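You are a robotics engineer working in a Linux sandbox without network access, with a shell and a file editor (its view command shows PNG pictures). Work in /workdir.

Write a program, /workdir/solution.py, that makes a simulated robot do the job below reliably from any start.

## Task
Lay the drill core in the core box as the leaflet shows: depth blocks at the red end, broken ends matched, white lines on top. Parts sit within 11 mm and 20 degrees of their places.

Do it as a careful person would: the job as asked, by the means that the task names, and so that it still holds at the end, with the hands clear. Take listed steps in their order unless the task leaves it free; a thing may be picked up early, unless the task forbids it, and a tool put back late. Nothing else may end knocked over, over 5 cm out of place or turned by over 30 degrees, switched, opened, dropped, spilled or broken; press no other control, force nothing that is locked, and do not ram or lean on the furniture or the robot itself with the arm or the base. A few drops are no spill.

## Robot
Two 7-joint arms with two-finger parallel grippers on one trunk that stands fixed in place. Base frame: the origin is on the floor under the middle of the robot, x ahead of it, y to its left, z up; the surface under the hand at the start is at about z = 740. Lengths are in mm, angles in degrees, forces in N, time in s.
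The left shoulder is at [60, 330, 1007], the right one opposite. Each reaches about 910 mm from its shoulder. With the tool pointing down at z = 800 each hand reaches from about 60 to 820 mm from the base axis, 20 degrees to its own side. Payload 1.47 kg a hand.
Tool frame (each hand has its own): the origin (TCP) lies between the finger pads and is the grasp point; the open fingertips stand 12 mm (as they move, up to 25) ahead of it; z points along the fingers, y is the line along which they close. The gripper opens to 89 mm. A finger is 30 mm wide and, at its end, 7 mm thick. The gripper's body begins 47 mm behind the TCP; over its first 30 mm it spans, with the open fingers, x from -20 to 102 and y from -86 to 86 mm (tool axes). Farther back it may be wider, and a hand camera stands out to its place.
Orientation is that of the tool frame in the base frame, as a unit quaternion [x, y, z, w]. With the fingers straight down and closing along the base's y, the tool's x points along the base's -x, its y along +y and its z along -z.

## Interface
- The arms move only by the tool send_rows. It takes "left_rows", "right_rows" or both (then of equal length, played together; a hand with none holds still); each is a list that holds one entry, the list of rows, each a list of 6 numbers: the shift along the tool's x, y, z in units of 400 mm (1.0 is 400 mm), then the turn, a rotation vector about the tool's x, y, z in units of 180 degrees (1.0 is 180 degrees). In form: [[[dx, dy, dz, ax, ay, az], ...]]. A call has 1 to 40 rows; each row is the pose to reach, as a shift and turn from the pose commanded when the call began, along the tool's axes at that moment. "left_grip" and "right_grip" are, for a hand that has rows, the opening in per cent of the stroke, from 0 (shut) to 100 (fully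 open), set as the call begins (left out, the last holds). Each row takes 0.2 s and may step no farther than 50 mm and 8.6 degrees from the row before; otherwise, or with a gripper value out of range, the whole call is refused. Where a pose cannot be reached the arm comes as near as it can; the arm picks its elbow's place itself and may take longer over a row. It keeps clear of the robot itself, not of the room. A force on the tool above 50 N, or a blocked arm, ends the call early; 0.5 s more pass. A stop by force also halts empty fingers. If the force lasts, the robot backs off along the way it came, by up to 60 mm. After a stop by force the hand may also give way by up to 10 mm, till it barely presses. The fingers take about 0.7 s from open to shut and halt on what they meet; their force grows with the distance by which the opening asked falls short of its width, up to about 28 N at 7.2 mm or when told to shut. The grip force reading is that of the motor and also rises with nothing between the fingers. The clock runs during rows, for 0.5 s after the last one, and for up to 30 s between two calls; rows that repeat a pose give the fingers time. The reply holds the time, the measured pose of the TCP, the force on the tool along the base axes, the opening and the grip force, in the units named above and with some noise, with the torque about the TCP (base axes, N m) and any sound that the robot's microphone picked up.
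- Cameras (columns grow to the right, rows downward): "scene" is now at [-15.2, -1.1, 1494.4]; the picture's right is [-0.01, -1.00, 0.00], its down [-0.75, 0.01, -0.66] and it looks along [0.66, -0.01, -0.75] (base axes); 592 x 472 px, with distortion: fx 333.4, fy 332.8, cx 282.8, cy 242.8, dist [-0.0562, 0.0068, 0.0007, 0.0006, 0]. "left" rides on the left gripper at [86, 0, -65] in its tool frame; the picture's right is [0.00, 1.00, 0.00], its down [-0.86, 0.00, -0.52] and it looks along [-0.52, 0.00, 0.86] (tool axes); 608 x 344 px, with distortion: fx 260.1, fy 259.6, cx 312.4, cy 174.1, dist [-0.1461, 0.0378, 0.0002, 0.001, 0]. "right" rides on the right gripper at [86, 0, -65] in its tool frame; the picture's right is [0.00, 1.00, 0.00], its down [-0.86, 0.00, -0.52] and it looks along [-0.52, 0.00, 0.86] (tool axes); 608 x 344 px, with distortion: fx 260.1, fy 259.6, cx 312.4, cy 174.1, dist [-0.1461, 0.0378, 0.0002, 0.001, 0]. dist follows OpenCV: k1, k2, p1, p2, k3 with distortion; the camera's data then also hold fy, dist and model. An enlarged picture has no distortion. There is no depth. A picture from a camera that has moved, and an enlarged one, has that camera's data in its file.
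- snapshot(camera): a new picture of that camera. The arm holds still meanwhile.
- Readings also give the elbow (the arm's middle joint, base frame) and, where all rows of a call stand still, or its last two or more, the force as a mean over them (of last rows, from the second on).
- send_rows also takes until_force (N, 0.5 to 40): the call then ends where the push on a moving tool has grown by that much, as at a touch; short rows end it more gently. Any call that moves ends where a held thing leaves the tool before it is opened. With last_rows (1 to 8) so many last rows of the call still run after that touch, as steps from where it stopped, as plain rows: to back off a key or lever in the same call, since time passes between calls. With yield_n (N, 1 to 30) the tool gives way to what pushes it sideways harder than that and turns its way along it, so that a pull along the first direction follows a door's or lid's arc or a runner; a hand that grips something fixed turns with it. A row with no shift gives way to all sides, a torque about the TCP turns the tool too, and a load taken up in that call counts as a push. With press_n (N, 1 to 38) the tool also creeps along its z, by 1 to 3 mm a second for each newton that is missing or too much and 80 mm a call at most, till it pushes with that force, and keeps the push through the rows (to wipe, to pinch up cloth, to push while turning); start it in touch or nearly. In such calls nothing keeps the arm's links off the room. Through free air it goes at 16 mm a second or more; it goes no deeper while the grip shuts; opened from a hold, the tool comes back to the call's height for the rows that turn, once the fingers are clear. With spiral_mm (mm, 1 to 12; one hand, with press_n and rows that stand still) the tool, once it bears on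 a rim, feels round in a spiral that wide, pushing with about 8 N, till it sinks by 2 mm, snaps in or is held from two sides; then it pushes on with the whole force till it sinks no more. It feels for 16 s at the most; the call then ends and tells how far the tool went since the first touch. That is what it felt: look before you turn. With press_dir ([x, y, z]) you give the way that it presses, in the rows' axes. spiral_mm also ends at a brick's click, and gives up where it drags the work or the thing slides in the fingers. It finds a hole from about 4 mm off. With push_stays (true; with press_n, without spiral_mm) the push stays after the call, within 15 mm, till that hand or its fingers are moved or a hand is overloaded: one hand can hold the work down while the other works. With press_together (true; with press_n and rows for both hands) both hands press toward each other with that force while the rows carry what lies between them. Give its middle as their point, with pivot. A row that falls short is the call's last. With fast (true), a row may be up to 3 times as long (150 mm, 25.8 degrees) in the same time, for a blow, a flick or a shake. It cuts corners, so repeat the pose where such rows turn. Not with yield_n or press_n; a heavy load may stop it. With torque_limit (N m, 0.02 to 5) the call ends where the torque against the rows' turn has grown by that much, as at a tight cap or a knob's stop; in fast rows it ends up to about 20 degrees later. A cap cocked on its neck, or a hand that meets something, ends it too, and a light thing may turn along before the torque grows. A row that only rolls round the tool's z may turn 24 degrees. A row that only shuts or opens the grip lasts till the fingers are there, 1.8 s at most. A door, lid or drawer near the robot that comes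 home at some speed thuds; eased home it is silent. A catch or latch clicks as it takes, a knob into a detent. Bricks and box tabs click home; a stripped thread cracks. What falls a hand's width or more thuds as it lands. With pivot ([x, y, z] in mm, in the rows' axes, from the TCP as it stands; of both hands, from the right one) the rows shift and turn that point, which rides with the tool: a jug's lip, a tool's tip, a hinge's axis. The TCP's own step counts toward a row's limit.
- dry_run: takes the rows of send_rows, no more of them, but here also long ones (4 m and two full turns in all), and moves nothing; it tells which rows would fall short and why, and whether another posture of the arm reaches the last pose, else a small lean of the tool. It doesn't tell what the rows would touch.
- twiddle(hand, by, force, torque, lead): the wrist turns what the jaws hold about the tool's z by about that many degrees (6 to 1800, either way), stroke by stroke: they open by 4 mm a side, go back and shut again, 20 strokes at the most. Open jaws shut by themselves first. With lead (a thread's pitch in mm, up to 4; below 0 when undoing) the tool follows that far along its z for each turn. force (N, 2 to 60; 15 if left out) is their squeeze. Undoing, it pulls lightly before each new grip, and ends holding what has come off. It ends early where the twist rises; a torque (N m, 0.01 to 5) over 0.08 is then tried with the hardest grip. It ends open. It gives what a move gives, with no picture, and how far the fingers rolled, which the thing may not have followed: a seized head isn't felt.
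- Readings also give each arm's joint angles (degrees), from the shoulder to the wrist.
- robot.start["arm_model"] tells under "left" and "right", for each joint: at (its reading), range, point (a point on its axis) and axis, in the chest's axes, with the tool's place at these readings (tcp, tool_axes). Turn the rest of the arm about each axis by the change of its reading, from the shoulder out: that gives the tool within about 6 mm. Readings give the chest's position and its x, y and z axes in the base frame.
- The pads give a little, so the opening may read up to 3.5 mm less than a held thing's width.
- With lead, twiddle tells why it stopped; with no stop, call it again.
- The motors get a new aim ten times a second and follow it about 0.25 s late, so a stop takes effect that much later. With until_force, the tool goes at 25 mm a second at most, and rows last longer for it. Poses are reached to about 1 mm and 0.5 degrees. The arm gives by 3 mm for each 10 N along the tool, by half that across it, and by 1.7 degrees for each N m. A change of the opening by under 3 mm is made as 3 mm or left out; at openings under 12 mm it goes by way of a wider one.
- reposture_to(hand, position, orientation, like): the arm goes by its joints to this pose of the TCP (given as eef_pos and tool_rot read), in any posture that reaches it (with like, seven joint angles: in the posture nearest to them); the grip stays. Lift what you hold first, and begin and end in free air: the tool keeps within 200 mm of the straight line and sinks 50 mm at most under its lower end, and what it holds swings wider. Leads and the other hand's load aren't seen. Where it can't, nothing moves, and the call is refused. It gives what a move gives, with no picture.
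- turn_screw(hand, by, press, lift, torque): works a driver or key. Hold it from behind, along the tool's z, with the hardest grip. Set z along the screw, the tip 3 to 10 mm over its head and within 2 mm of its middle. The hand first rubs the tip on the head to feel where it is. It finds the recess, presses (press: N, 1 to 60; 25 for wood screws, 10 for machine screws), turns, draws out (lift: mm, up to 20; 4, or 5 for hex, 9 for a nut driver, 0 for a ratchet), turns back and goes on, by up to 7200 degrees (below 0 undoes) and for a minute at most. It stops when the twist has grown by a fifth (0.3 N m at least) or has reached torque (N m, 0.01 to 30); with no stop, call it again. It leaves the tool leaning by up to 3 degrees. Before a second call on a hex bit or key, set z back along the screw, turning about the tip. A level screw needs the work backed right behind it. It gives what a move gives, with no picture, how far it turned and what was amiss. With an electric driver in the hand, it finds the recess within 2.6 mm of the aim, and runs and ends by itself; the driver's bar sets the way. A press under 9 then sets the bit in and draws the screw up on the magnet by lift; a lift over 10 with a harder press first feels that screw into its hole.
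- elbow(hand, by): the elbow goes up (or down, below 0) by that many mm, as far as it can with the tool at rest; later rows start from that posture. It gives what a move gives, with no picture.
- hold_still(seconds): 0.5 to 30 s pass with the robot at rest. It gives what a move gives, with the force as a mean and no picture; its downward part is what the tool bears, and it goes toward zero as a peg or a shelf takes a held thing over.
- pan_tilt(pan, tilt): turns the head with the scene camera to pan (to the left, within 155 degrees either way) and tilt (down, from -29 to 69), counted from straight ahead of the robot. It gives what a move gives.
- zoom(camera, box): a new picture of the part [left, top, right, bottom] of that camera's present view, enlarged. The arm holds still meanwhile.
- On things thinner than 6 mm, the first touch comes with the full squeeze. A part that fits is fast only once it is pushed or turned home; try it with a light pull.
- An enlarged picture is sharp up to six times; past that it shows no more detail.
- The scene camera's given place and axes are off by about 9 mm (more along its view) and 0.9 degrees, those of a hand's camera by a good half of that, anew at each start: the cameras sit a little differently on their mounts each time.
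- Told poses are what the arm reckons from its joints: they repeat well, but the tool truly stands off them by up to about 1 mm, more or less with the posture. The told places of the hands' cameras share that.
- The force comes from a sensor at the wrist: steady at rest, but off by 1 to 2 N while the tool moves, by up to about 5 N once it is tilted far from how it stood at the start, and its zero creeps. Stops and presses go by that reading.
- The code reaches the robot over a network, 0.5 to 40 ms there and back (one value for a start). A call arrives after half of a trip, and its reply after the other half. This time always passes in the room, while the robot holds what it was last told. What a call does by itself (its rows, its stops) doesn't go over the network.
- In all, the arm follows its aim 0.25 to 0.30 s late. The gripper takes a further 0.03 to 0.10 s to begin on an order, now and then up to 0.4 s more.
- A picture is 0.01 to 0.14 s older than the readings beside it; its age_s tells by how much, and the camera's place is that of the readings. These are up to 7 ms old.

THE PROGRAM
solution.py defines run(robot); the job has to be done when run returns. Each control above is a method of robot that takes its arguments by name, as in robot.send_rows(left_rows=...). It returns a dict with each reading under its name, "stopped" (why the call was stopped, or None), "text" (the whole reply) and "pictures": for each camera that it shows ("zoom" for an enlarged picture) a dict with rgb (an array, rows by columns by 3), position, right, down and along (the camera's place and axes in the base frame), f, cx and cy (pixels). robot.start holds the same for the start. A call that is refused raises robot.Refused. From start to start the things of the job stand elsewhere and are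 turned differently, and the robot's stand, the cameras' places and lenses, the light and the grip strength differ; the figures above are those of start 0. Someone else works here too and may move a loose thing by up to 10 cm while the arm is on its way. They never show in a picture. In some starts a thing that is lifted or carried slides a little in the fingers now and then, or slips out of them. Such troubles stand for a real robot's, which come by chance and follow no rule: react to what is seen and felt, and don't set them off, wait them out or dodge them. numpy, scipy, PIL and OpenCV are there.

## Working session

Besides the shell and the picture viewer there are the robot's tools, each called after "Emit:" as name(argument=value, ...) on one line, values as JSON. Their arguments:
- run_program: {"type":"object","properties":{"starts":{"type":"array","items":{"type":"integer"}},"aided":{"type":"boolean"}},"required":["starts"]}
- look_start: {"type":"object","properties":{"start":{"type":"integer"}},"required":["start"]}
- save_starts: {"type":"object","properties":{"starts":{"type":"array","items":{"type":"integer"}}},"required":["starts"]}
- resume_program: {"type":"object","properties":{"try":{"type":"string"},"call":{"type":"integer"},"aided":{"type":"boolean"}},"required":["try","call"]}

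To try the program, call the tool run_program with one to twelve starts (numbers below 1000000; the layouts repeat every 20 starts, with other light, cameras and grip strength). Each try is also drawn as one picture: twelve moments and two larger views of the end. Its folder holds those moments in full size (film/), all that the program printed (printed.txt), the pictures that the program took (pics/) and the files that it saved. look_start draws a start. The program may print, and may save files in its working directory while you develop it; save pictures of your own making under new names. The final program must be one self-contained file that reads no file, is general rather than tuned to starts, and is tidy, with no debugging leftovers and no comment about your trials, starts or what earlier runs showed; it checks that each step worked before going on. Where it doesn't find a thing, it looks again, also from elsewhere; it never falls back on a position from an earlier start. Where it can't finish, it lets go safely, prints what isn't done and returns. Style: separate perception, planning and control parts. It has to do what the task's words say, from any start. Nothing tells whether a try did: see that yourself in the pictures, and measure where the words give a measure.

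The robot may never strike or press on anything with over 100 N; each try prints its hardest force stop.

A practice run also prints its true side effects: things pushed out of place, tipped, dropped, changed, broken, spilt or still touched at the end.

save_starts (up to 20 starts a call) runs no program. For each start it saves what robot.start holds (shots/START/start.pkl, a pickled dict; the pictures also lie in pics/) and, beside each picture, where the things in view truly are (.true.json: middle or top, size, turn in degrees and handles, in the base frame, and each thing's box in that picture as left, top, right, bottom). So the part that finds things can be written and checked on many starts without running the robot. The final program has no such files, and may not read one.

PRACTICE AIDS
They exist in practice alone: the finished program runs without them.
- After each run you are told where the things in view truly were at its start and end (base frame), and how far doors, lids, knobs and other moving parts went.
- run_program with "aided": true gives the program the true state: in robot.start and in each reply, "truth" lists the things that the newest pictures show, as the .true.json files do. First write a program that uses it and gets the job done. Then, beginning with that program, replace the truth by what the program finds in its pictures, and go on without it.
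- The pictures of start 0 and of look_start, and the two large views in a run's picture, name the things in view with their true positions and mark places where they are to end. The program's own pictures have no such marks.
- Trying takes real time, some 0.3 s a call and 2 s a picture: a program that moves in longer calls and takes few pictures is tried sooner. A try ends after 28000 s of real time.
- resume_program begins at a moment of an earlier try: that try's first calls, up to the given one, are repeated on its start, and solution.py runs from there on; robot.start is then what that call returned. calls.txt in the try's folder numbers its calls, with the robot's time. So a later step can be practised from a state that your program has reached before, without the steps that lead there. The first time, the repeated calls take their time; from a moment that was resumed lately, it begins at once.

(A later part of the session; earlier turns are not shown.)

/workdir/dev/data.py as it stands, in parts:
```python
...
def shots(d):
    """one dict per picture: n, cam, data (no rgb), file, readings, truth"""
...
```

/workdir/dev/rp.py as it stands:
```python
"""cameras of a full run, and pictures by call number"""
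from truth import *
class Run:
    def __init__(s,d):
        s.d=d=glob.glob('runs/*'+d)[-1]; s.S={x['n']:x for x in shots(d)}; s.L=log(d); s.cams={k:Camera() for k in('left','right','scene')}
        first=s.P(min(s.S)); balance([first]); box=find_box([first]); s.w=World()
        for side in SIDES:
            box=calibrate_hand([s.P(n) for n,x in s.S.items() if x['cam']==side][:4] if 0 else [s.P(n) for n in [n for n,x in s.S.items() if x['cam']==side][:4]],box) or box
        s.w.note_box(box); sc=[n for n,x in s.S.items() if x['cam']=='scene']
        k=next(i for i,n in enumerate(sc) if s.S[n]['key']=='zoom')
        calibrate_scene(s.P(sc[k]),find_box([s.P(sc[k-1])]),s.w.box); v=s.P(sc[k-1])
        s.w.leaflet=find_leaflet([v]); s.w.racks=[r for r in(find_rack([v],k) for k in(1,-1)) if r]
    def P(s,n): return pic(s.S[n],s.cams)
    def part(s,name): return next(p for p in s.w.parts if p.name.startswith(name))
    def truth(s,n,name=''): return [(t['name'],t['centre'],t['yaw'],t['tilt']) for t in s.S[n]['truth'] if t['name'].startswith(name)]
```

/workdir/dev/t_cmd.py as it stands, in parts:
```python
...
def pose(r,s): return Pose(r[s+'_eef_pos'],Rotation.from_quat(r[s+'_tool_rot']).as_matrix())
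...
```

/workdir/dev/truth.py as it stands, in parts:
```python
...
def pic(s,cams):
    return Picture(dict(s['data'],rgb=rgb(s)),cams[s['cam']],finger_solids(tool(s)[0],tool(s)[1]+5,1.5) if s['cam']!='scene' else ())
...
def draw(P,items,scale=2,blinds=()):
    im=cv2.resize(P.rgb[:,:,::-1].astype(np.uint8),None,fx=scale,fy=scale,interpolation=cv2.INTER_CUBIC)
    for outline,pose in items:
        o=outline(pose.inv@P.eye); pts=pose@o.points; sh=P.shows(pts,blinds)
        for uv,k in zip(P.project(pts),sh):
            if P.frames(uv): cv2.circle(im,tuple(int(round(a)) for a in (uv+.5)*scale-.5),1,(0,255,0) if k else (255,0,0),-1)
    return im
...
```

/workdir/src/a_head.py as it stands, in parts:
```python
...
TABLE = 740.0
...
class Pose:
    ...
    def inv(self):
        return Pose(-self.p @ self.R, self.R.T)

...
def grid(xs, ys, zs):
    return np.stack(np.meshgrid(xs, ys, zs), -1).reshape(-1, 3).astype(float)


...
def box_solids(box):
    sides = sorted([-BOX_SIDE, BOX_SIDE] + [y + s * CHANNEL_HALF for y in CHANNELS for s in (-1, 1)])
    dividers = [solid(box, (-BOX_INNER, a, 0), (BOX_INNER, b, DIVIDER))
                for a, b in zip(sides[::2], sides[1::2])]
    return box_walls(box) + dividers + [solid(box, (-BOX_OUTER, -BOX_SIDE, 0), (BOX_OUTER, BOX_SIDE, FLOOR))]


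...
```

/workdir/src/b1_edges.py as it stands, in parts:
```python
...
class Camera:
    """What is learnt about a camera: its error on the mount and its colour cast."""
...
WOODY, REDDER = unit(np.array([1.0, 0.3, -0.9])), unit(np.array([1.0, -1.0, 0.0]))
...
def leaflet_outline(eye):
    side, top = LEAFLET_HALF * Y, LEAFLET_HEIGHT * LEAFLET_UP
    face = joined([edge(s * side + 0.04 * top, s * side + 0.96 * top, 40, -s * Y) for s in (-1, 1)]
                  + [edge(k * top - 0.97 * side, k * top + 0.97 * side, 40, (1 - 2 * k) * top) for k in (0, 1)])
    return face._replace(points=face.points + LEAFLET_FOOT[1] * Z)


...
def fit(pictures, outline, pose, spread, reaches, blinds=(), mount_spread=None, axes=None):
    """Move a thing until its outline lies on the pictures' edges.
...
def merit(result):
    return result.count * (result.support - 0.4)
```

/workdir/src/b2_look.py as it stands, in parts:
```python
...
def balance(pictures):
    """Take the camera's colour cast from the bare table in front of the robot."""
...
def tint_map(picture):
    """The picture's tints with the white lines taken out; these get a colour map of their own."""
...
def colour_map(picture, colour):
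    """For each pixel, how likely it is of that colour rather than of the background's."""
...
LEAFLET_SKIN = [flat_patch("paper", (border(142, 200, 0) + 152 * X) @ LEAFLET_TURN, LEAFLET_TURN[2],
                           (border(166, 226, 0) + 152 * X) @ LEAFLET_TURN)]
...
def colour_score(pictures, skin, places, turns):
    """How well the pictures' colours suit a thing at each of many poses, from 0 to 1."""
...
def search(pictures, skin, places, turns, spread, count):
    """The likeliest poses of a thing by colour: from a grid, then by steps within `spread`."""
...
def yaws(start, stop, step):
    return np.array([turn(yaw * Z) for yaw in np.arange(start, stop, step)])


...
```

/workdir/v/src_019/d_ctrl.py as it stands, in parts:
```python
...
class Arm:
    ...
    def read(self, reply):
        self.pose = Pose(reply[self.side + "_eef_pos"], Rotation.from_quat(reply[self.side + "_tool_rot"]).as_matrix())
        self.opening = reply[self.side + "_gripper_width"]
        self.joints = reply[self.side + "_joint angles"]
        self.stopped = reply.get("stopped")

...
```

View /workdir/v/a.png

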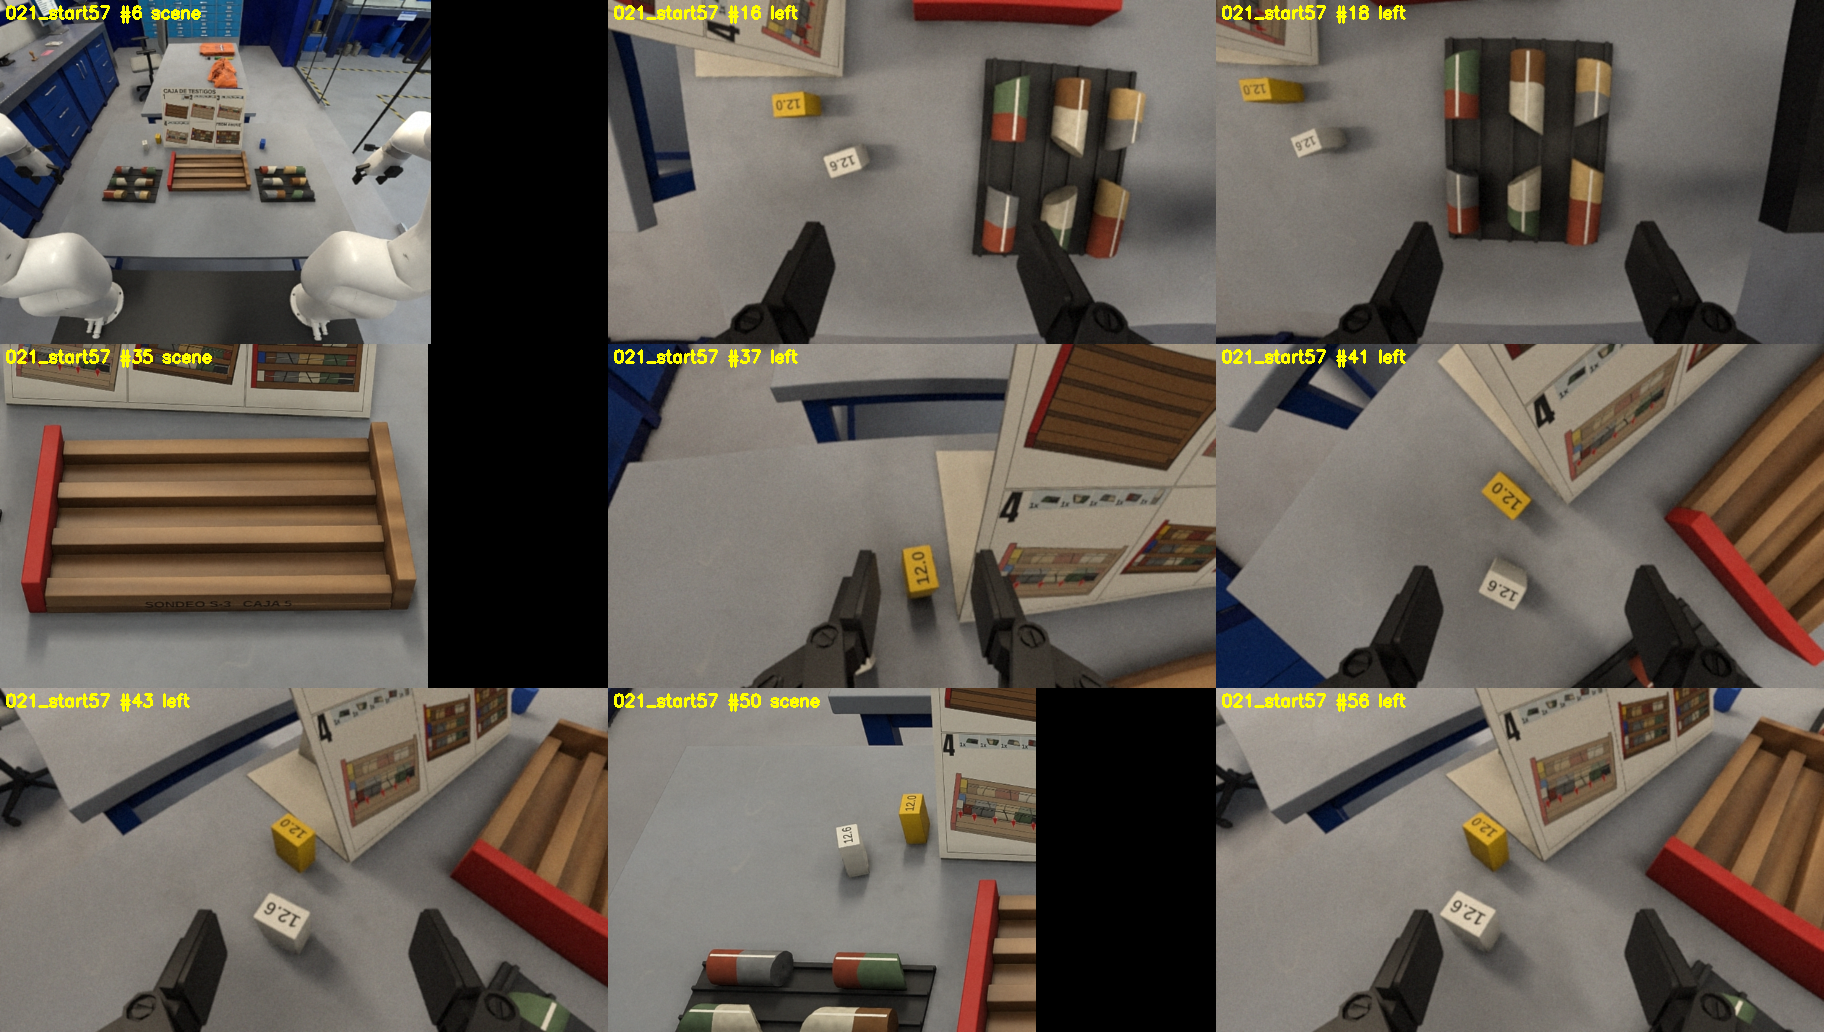

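```bash
cd /workdir && cat > dev/t_leaf57.py <<'EOF'
from rp import *
R=Run('021_start57'); w=R.w
print('cast',{k:c.cast for k,c in R.cams.items()})
v=R.P(34)
guesses = search([v], LEAFLET_SKIN, grid(np.arange(650,980, 18), np.arange(-200,200, 18), TABLE), yaws(-30,31,6), (9, 9, 0, 0, 0, 4), 8)
for sc,p in guesses:
    f=fit([v], leaflet_outline, p, (10, 10, 3, 0.5, 0.5, 3), (10, 6, 3, 2)); print(round(sc,2),p.p.round(),round(p.yaw),'->',f.pose.p.round(),round(f.pose.yaw),round(f.support,2))
a=draw(v,[(leaflet_outline,w.leaflet)],3)[250:800,500:1300]
m=cv2.resize((colour_map(v,'paper')*255).astype(np.uint8),None,fx=3,fy=3)[250:800,500:1300]
cv2.imwrite('v/a.png',np.hstack([a,cv2.cvtColor(m,cv2.COLOR_GRAY2BGR)]))
t=tint_map(v); print(t[128:132,300:320].mean((0,1)), t[196:203,240:320].mean((0,1)))
EOF
python dev/t_leaf57.py
```

```text
cast {'left': array([ 0.03,  0.04, -0.11], dtype=float32), 'right': array([ 0.01,  0.02, -0.09], dtype=float32), 'scene': array([ 0.  ,  0.02, -0.05], dtype=float32)}
0.71 [790.  26. 740.] -2 -> [796.  22. 739.] -4 0.4
0.52 [783.  83. 740.] -5 -> [780.  84. 739.] -3 0.45
0.5 [733.  75. 740.] -23 -> [741.  65. 740.] -24 0.37
0.47 [790. 154. 740.] -4 -> [788. 163. 739.] -6 0.44
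0.45 [950. -18. 740.] 6 -> [934.   5. 738.] 4 0.25
[0.04 0.09 5.11] [0.06 0.09 4.92]
```

View /workdir/v/a.png

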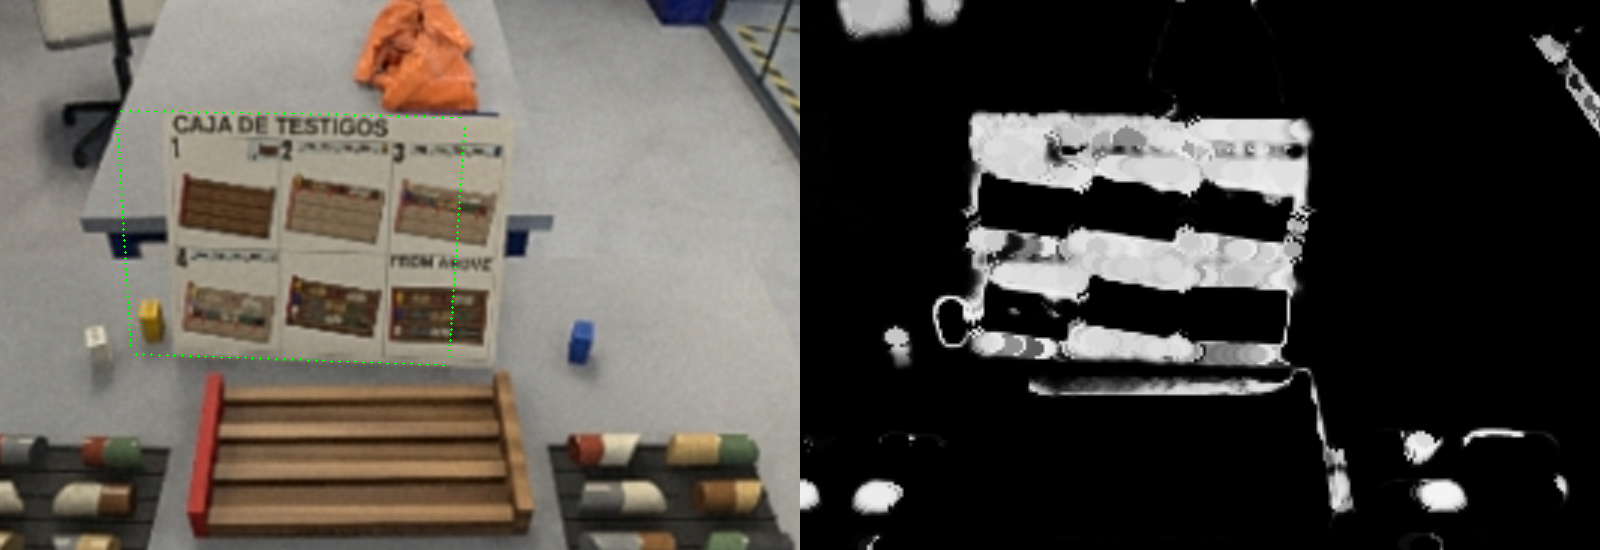

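```bash
cd /workdir && cat > dev/t_leafall.py <<'EOF'
"""leaflet candidates in the first scene picture of every recorded run"""
from truth import *
G=globals(); out={}
def outline_with(c):
    def f(eye):
        o=leaflet_outline(eye); return o._replace(contrast=np.tile(c,(len(o.points),1)))
    return f
seen=set()
for d in sorted(glob.glob('runs/01[1-9]_*')+glob.glob('runs/021_*')):
    n=int(d.split('start')[1])
    if n in seen: continue
    try: s=next(x for x in shots(d) if x['cam']=='scene')
    except Exception as e: continue
    if s['n']>8: continue
    seen.add(n)
    cams={k:Camera() for k in('left','right','scene')}; v=pic(s,cams); balance([v])
    guesses = search([v], LEAFLET_SKIN, grid(np.arange(650,980, 18), np.arange(-200,200, 18), TABLE), yaws(-30,31,6), (9, 9, 0, 0, 0, 4), 8)
    rows=[]
    for sc,p in guesses:
        if sc>0.25:
            f=fit([v], leaflet_outline, p, (10, 10, 3, 0.5, 0.5, 3), (10, 6, 3, 2))
            g=fit([v], outline_with(WOODY), p, (10, 10, 3, 0.5, 0.5, 3), (10, 6, 3, 2))
            rows.append((sc,f,g))
    a=max(rows,key=lambda r:merit(r[1])); 
    print('%2d %2d'%(n%20,n),'old',a[1].pose.p[:2].round(),'| best colour',rows[0][1].pose.p[:2].round(),round(rows[0][1].pose.yaw),'|',' '.join('%.2f/%.2f/%.2f'%(r[0],r[1].support,r[2].support) for r in rows[:4]),flush=True)
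EOF
python dev/t_leafall.py | sort -n
```

```text
 0  0 old [781. -10.] | best colour [781. -10.] 4 | 0.64/0.75/0.32 0.56/0.31/0.12 0.49/0.30/0.16 0.46/0.36/0.13
 0 60 old [795.  -4.] | best colour [795.  -4.] 1 | 0.58/0.80/0.50 0.56/0.77/0.47 0.53/0.44/0.31 0.49/0.43/0.34
 1 21 old [794. -25.] | best colour [794. -25.] 1 | 0.63/0.69/0.30 0.46/0.37/0.23 0.46/0.40/0.39 0.46/0.33/0.22
 2  2 old [745. -24.] | best colour [744. -24.] -7 | 0.71/0.96/0.84 0.70/0.96/0.84 0.57/0.31/0.20 0.51/0.43/0.79
 2 62 old [763. -32.] | best colour [763. -32.] -7 | 0.80/0.88/0.86 0.71/0.60/0.85 0.61/0.36/0.22 0.55/0.44/0.41
 3 23 old [824.  13.] | best colour [824.  13.] 2 | 0.73/0.60/0.35 0.59/0.47/0.31 0.54/0.40/0.15 0.52/0.55/0.39
 4  4 old [676.   3.] | best colour [676.   3.] 0 | 0.43/0.60/0.50 0.43/0.53/0.54 0.43/0.54/0.54 0.42/0.35/0.27
 4 44 old [756.  13.] | best colour [756.  13.] 0 | 0.66/0.82/0.61 0.50/0.39/0.26 0.47/0.39/0.19 0.46/0.28/0.25
 5 25 old [807. -23.] | best colour [811. -27.] 3 | 0.74/0.57/0.31 0.74/0.63/0.22 0.56/0.59/0.13 0.55/0.30/0.14
 6  6 old [796.  19.] | best colour [746. -15.] 10 | 0.55/0.44/0.31 0.53/0.34/0.34 0.46/0.39/0.37 0.46/0.35/0.27
 6 46 old [801.  -1.] | best colour [801.  -1.] 1 | 0.72/0.81/0.54 0.59/0.38/0.28 0.51/0.63/0.48 0.49/0.42/0.18
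 7 27 old [796.  67.] | best colour [796.  67.] 0 | 0.56/0.79/0.60 0.47/0.42/0.53 0.45/0.35/0.28 0.44/0.38/0.18
 8  8 old [709.   6.] | best colour [709.   6.] 9 | 0.51/0.48/0.36 0.45/0.41/0.26 0.44/0.37/0.20 0.43/0.36/0.24
 8 48 old [714.  10.] | best colour [714.  10.] 9 | 0.43/0.45/0.38 0.41/0.26/0.12 0.39/0.35/0.11 0.38/0.35/0.10
 9  9 old [796. -32.] | best colour [795. -39.] 3 | 0.72/0.61/0.54 0.56/0.39/0.19 0.50/0.61/0.23 0.49/0.34/0.20
10 10 old [809.  13.] | best colour [809.  13.] 2 | 0.79/0.64/0.67 0.56/0.56/0.69 0.53/0.49/0.28 0.52/0.36/0.15
10 50 old [782.  38.] | best colour [782.  38.] -1 | 0.77/0.60/0.37 0.52/0.44/0.34 0.50/0.45/0.21 0.48/0.40/0.14
11 11 old [746.  -0.] | best colour [746.  -0.] 3 | 0.63/0.63/0.44 0.47/0.31/0.21 0.47/0.28/0.09 0.45/0.25/0.12
11 51 old [773.   2.] | best colour [773.   2.] 3 | 0.72/0.58/0.35 0.59/0.44/0.27 0.50/0.31/0.07 0.49/0.49/0.09
12 32 old [759.   0.] | best colour [759.   0.] -1 | 0.70/0.87/0.68 0.57/0.36/0.22 0.53/0.43/0.32 0.51/0.39/0.47
12 52 old [757.   5.] | best colour [757.   5.] -2 | 0.64/0.80/0.79 0.52/0.48/0.36 0.51/0.41/0.20 0.50/0.40/0.33
13 33 old [753. -42.] | best colour [753. -42.] 4 | 0.56/0.91/0.73 0.53/0.44/0.47 0.47/0.50/0.27 0.47/0.89/0.66
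13 53 old [781. -54.] | best colour [781. -54.] 4 | 0.55/0.74/0.69 0.51/0.65/0.68 0.49/0.40/0.21 0.46/0.45/0.55
14 14 old [754.  11.] | best colour [754.  11.] 2 | 0.58/0.62/0.66 0.44/0.30/0.13 0.43/0.45/0.56 0.43/0.46/0.29
14 54 old [788.  11.] | best colour [788.  11.] 2 | 0.82/0.62/0.52 0.59/0.45/0.25 0.53/0.44/0.51 0.52/0.42/0.07
15 35 old [795. 105.] | best colour [795. 105.] 3 | 0.67/0.84/0.80 0.47/0.42/0.35 0.46/0.42/0.25 0.43/0.40/0.31
15 55 old [794.  95.] | best colour [794.  95.] 3 | 0.66/0.74/0.49 0.44/0.46/0.21 0.43/0.24/0.14 0.41/0.43/0.19
16 36 old [767. -39.] | best colour [767. -39.] 0 | 0.60/0.71/0.53 0.56/0.36/0.19 0.50/0.38/0.38 0.50/0.30/0.14
16 56 old [796. -52.] | best colour [796. -52.] 0 | 0.69/0.97/0.79 0.59/0.39/0.19 0.48/0.37/0.12 0.47/0.53/0.34
17 17 old [773.  22.] | best colour [773.  22.] -4 | 0.65/0.95/0.89 0.50/0.60/0.85 0.49/0.52/0.42 0.48/0.59/0.41
17 57 old [767. 105.] | best colour [779.  16.] -3 | 0.70/0.45/0.38 0.55/0.31/0.16 0.53/0.47/0.23 0.47/0.45/0.18
18 38 old [778. -14.] | best colour [777. -16.] 3 | 0.64/0.66/0.52 0.51/0.39/0.23 0.49/0.36/0.13 0.48/0.37/0.26
18 58 old [806.  -6.] | best colour [806.  -6.] 0 | 0.75/0.63/0.30 0.60/0.47/0.22 0.47/0.41/0.22 0.46/0.34/0.14
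19 39 old [777.  23.] | best colour [777.  23.] 0 | 0.51/0.56/0.30 0.49/0.31/0.23 0.48/0.35/0.21 0.47/0.40/0.17
19 59 old [794.  25.] | best colour [794.  25.] 2 | 0.76/0.82/0.53 0.51/0.41/0.22 0.51/0.38/0.22 0.49/0.29/0.19
```

```bash
cd /workdir && cat > dev/t_leafall2.py <<'EOF'
"""leaflet candidates of the calibrated scene picture, judged in the hands' pictures"""
from rp import *
seen=set(); ims=[]; part=int(sys.argv[1])
ds=sorted(glob.glob('runs/01[2-9]_*')+glob.glob('runs/021_*')+glob.glob('runs/011_*'),key=lambda d:(int(d.split('start')[1])%20,d))
for d in ds:
    n=int(d.split('start')[1])
    if n in seen or n%2!=part or d[5:8] in('016','017','018'): continue
    try: R=Run(d[5:])
    except Exception as e: continue
    seen.add(n)
    k=next(n_ for n_,x in R.S.items() if x['key']=='zoom'); ns=[m for m in R.S if m<k]
    v=R.P(ns[-1]); hands=[R.P(m) for m in ns if R.S[m]['cam']!='scene']
    guesses = search([v], LEAFLET_SKIN, grid(np.arange(650,980, 18), np.arange(-200,200, 18), TABLE), yaws(-30,31,6), (9, 9, 0, 0, 0, 4), 8)
    rows=[]
    for sc,p in guesses:
        f=fit([v], leaflet_outline, p, (10, 10, 1, 0.1, 0.1, 3), (10, 6, 3, 2))
        g=fit([v]+hands, leaflet_outline, f.pose, (10, 10, 1, 0.1, 0.1, 3), (14, 9, 6, 3, 2), box_solids(R.w.box))
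        c=colour_score(hands,LEAFLET_SKIN,g.pose.p[None],g.pose.R[None])[0]
        rows.append((sc,f,g,c))
    rows.sort(key=lambda r:-r[2].support); b=rows[0]; others=[r for r in rows if np.linalg.norm(r[2].pose.p-b[2].pose.p)>20]
    loc=R.w.box.inv@b[2].pose.p
    print('%2d %2d'%(n%20,n),b[2].pose.p[:2].round(),round(b[2].pose.yaw),'in box',loc[:2].round(),'|',' '.join('%.2f/%.2f/%.2f/%.2f'%(r[0],r[1].support,r[2].support,r[3]) for r in [b]+others[:2]),'n',b[2].count,flush=True)
    ims.append(draw(v,[(leaflet_outline,b[2].pose)],1)[60:260,170:430])
while len(ims)%7: ims.append(0*ims[0])
cv2.imwrite('v/leaf%d.png'%part,np.vstack([np.hstack(ims[i:i+7]) for i in range(0,len(ims),7)]))
EOF
(python dev/t_leafall2.py 0 > v/l0.txt &  python dev/t_leafall2.py 1 > v/l1.txt; wait); cat v/l0.txt v/l1.txt | sort -n; python -c "
import cv2,numpy as np; cv2.imwrite('/workdir/v/a.png',np.vstack([cv2.imread('/workdir/v/leaf%d.png'%k) for k in (0,1)]))"
```

```text
 0  0 [786.  -2.] 2 in box [-71. 155.] | 0.68/0.71/0.69/0.35 0.49/0.34/0.44/0.26 0.49/0.37/0.38/0.27 n 423
 0 60 [786.  -1.] 2 in box [-72. 156.] | 0.69/0.75/0.75/0.40 0.47/0.39/0.48/0.32 0.48/0.41/0.28/0.21 n 483
 1 21 [798. -13.] -1 in box [ 17. 132.] | 0.72/0.76/0.78/0.35 0.45/0.40/0.52/0.26 0.44/0.36/0.47/0.30 n 468
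 2  2 [755. -30.] -7 in box [ 43. 167.] | 0.78/0.81/0.88/0.37 0.54/0.42/0.57/0.28 0.45/0.43/0.55/0.27 n 446
 2 62 [756. -29.] -7 in box [ 43. 168.] | 0.79/0.82/0.78/0.38 0.55/0.42/0.52/0.27 0.46/0.33/0.24/0.16 n 441
 3 23 [781.   7.] 2 in box [-17. 165.] | 0.69/0.55/0.53/0.38 0.48/0.33/0.42/0.28 0.51/0.61/0.35/0.08 n 467
 5 25 [777.   3.] 2 in box [ 58. 185.] | 0.75/0.73/0.71/0.34 0.50/0.43/0.52/0.28 0.47/0.38/0.50/0.27 n 410
 7 27 [798.  65.] 0 in box [-68. 158.] | 0.64/0.83/0.72/0.35 0.44/0.39/0.42/0.28 0.47/0.38/0.26/0.08 n 412Traceback (most recent call last):
  File "/workdir/dev/t_leafall2.py", line 18, in <module>
    c=colour_score(hands,LEAFLET_SKIN,g.pose.p[None],g.pose.R[None])[0]
      ~~~~~~~~~~~~~~~~~~~~~~~~~~~~~~~~~~~~~~~~~~~~~~~~~~~~~~~~~~~~~~^^^
IndexError: invalid index to scalar variable.
Traceback (most recent call last):
  File "/workdir/dev/t_leafall2.py", line 18, in <module>
    c=colour_score(hands,LEAFLET_SKIN,g.pose.p[None],g.pose.R[None])[0]
      ~~~~~~~~~~~~~~~~~~~~~~~~~~~~~~~~~~~~~~~~~~~~~~~~~~~~~~~~~~~~~~^^^
IndexError: invalid index to scalar variable.
[ WARN:0@0.007] global loadsave.cpp:275 findDecoder imread_('/workdir/v/leaf0.png'): can't open/read file: check file path/integrity
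[ WARN:0@0.007] global loadsave.cpp:275 findDecoder imread_('/workdir/v/leaf1.png'): can't open/read file: check file path/integrity
Traceback (most recent call last):
  File "<string>", line 2, in <module>
    import cv2,numpy as np; cv2.imwrite('/workdir/v/a.png',np.vstack([cv2.imread('/workdir/v/leaf%d.png'%k) for k in (0,1)]))
                            ~~~~~~~~~~~^^^^^^^^^^^^^^^^^^^^^^^^^^^^^^^^^^^^^^^^^^^^^^^^^^^^^^^^^^^^^^^^^^^^^^^^^^^^^^^^^^^^^^
cv2.error: OpenCV(4.12.0) :-1: error: (-5:Bad argument) in function 'imwrite'
> Overload resolution failed:
>  - img data type = object is not supported
>  - Expected Ptr<cv::UMat> for argument 'img'
```

View /workdir/v/a.png

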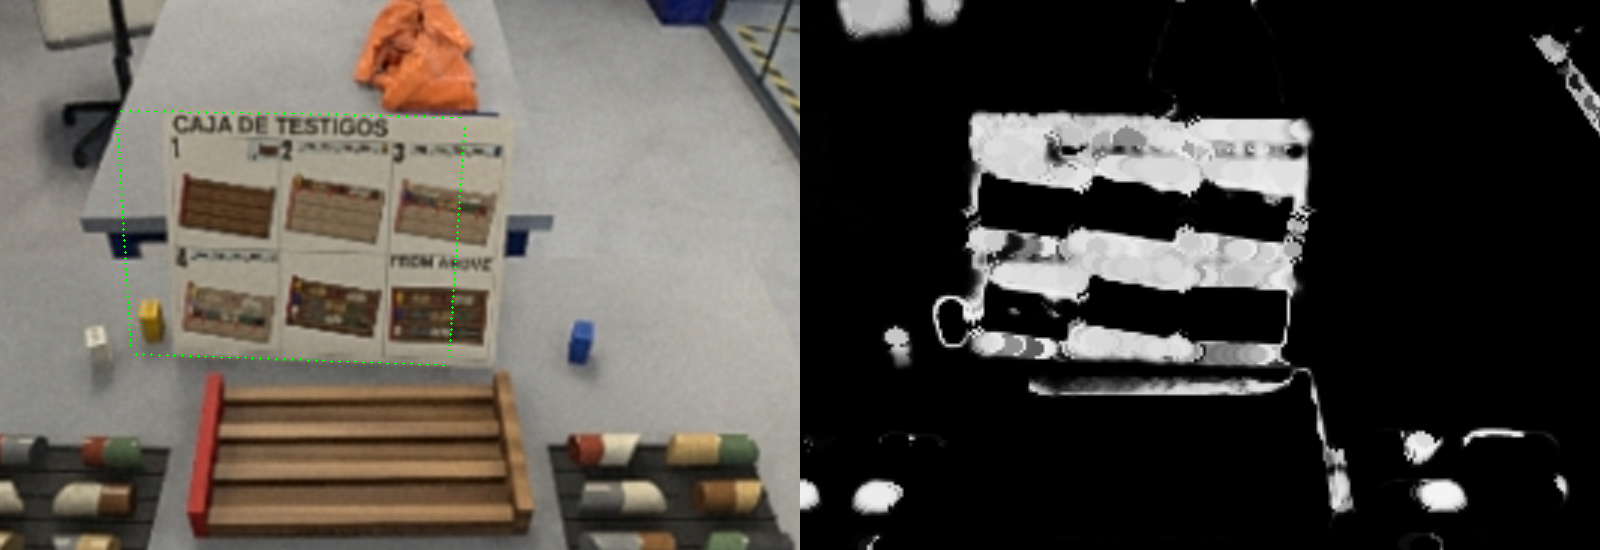

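```bash
cd /workdir && python - <<'EOF'
s=open('dev/t_leafall2.py').read()
s=s.replace("    seen.add(n)\n","").replace("    guesses = search","    if len(hands)<8: continue\n    seen.add(n)\n    guesses = search")
open('dev/t_leafall2.py','w').write(s)
EOF
(python dev/t_leafall2.py 0 > v/l0.txt &  python dev/t_leafall2.py 1 > v/l1.txt; wait); cat v/l0.txt v/l1.txt | sort -n; python -c "
import cv2,numpy as np; cv2.imwrite('/workdir/v/a.png',np.vstack([cv2.imread('/workdir/v/leaf%d.png'%k) for k in (0,1)]))"
```

```text
 0  0 [786.  -2.] 2 in box [-71. 155.] | 0.68/0.71/0.69/0.35 0.49/0.34/0.44/0.26 0.49/0.37/0.38/0.27 n 423
 0 60 [786.  -1.] 2 in box [-72. 156.] | 0.69/0.75/0.75/0.40 0.47/0.39/0.48/0.32 0.48/0.41/0.28/0.21 n 483
 1 21 [798. -13.] -1 in box [ 17. 132.] | 0.72/0.76/0.78/0.35 0.45/0.40/0.52/0.26 0.44/0.36/0.47/0.30 n 468
 2  2 [755. -30.] -7 in box [ 43. 167.] | 0.78/0.81/0.88/0.37 0.54/0.42/0.57/0.28 0.45/0.43/0.55/0.27 n 446
 2 62 [756. -29.] -7 in box [ 43. 168.] | 0.79/0.82/0.78/0.38 0.55/0.42/0.52/0.27 0.46/0.33/0.24/0.16 n 441
 3 23 [781.   7.] 2 in box [-17. 165.] | 0.69/0.55/0.53/0.38 0.48/0.33/0.42/0.28 0.51/0.61/0.35/0.08 n 467
 4  4 [772.  24.] 0 in box [-12. 165.] | 0.66/0.81/0.83/0.36 0.44/0.42/0.53/0.25 0.43/0.45/0.53/0.27 n 444
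 4 44 [773.  22.] 0 in box [-11. 166.] | 0.69/0.77/0.74/0.33 0.51/0.40/0.48/0.28 0.46/0.47/0.48/0.25 n 414
 5 25 [777.   3.] 2 in box [ 58. 185.] | 0.75/0.73/0.71/0.34 0.50/0.43/0.52/0.28 0.47/0.38/0.50/0.27 n 410
 6  6 [792.  -6.] 0 in box [ 34. 147.] | 0.55/0.74/0.84/0.41 0.42/0.32/0.44/0.28 0.56/0.43/0.26/0.10 n 475
 6 46 [791.  -6.] 0 in box [ 34. 146.] | 0.75/0.74/0.75/0.42 0.50/0.42/0.56/0.35 0.45/0.44/0.50/0.33 n 495
 7 27 [798.  65.] 0 in box [-68. 158.] | 0.64/0.83/0.72/0.35 0.44/0.39/0.42/0.28 0.47/0.38/0.26/0.08 n 412
 8  8 [741.  15.] 4 in box [-22. 142.] | 0.67/0.72/0.73/0.39 0.44/0.34/0.50/0.28 0.44/0.39/0.48/0.31 n 494
 8 48 [740.  16.] 4 in box [-23. 142.] | 0.55/0.75/0.84/0.42 0.45/0.41/0.56/0.31 0.39/0.37/0.55/0.32 n 511
 9  9 [792. -39.] 1 in box [  3. 166.] | 0.69/0.76/0.80/0.37 0.50/0.39/0.53/0.26 0.44/0.41/0.52/0.26 n 462
10 10 [787.  25.] 0 in box [-22. 206.] | 0.79/0.81/0.77/0.35 0.46/0.40/0.49/0.24 0.54/0.45/0.49/0.26 n 398
10 50 [786.  25.] 0 in box [-23. 204.] | 0.77/0.59/0.71/0.35 0.49/0.36/0.46/0.26 0.50/0.33/0.46/0.27 n 431
11 11 [755.  -6.] 0 in box [  7. 137.] | 0.66/0.73/0.69/0.41 0.47/0.30/0.54/0.29 0.47/0.34/0.49/0.32 n 523
11 51 [757.  -4.] 0 in box [  4. 137.] | 0.71/0.76/0.74/0.40 0.49/0.36/0.49/0.31 0.46/0.38/0.45/0.29 n 495
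12 32 [765.  -6.] -2 in box [ 31. 149.] | 0.70/0.74/0.74/0.42 0.54/0.42/0.55/0.31 0.46/0.36/0.48/0.28 n 509
12 52 [766.  -7.] -2 in box [ 32. 149.] | 0.67/0.80/0.73/0.44 0.51/0.41/0.54/0.33 0.44/0.47/0.49/0.33 n 525
13 33 [780. -38.] 3 in box [ 20. 146.] | 0.69/0.81/0.88/0.39 0.48/0.35/0.56/0.29 0.45/0.37/0.56/0.26 n 468
13 53 [779. -37.] 3 in box [ 20. 146.] | 0.55/0.77/0.82/0.39 0.43/0.40/0.57/0.30 0.44/0.41/0.56/0.29 n 491
14 14 [762.  23.] 0 in box [-16. 128.] | 0.59/0.68/0.71/0.37 0.45/0.36/0.48/0.28 0.43/0.42/0.43/0.29 n 461
14 54 [764.  23.] 0 in box [-15. 131.] | 0.79/0.72/0.58/0.36 0.52/0.41/0.33/0.23 0.53/0.42/0.28/0.08 n 474
15 35 [790.  96.] 2 in box [-91. 181.] | 0.68/0.81/0.77/0.32 0.43/0.46/0.49/0.21 0.46/0.42/0.45/0.25 n 390
15 55 [793.  30.] 2 in box [-24. 181.] | 0.41/0.44/0.48/0.24 0.40/0.39/0.41/0.22 0.41/0.38/0.34/0.25 n 400
16 36 [793. -24.] -1 in box [ 24. 172.] | 0.62/0.78/0.75/0.34 0.57/0.41/0.34/0.28 0.44/0.36/0.28/0.26 n 423
16 56 [793. -24.] -1 in box [ 24. 172.] | 0.72/0.83/0.78/0.37 0.48/0.45/0.51/0.27 0.48/0.39/0.45/0.29 n 446
17 17 [777.  27.] -3 in box [-33. 173.] | 0.67/0.80/0.83/0.36 0.46/0.46/0.50/0.29 0.44/0.41/0.44/0.30 n 436
17 57 [780.  41.] -4 in box [-47. 176.] | 0.71/0.35/0.52/0.28 0.52/0.44/0.39/0.26 0.47/0.43/0.37/0.27 n 436
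18 38 [803.   1.] 0 in box [ 11. 138.] | 0.72/0.75/0.83/0.34 0.48/0.32/0.48/0.24 0.45/0.37/0.43/0.28 n 489
18 58 [803.   2.] 0 in box [ 11. 138.] | 0.75/0.64/0.72/0.36 0.44/0.33/0.55/0.26 0.46/0.37/0.54/0.28 n 489
19 39 [795.  19.] 1 in box [-17. 175.] | 0.68/0.41/0.76/0.35 0.47/0.26/0.25/0.10 0.53/0.42/0.24/0.01 n 415
19 59 [796.  18.] 0 in box [-18. 176.] | 0.77/0.78/0.64/0.38 0.50/0.40/0.39/0.26 0.45/0.39/0.38/0.28 n 455
```

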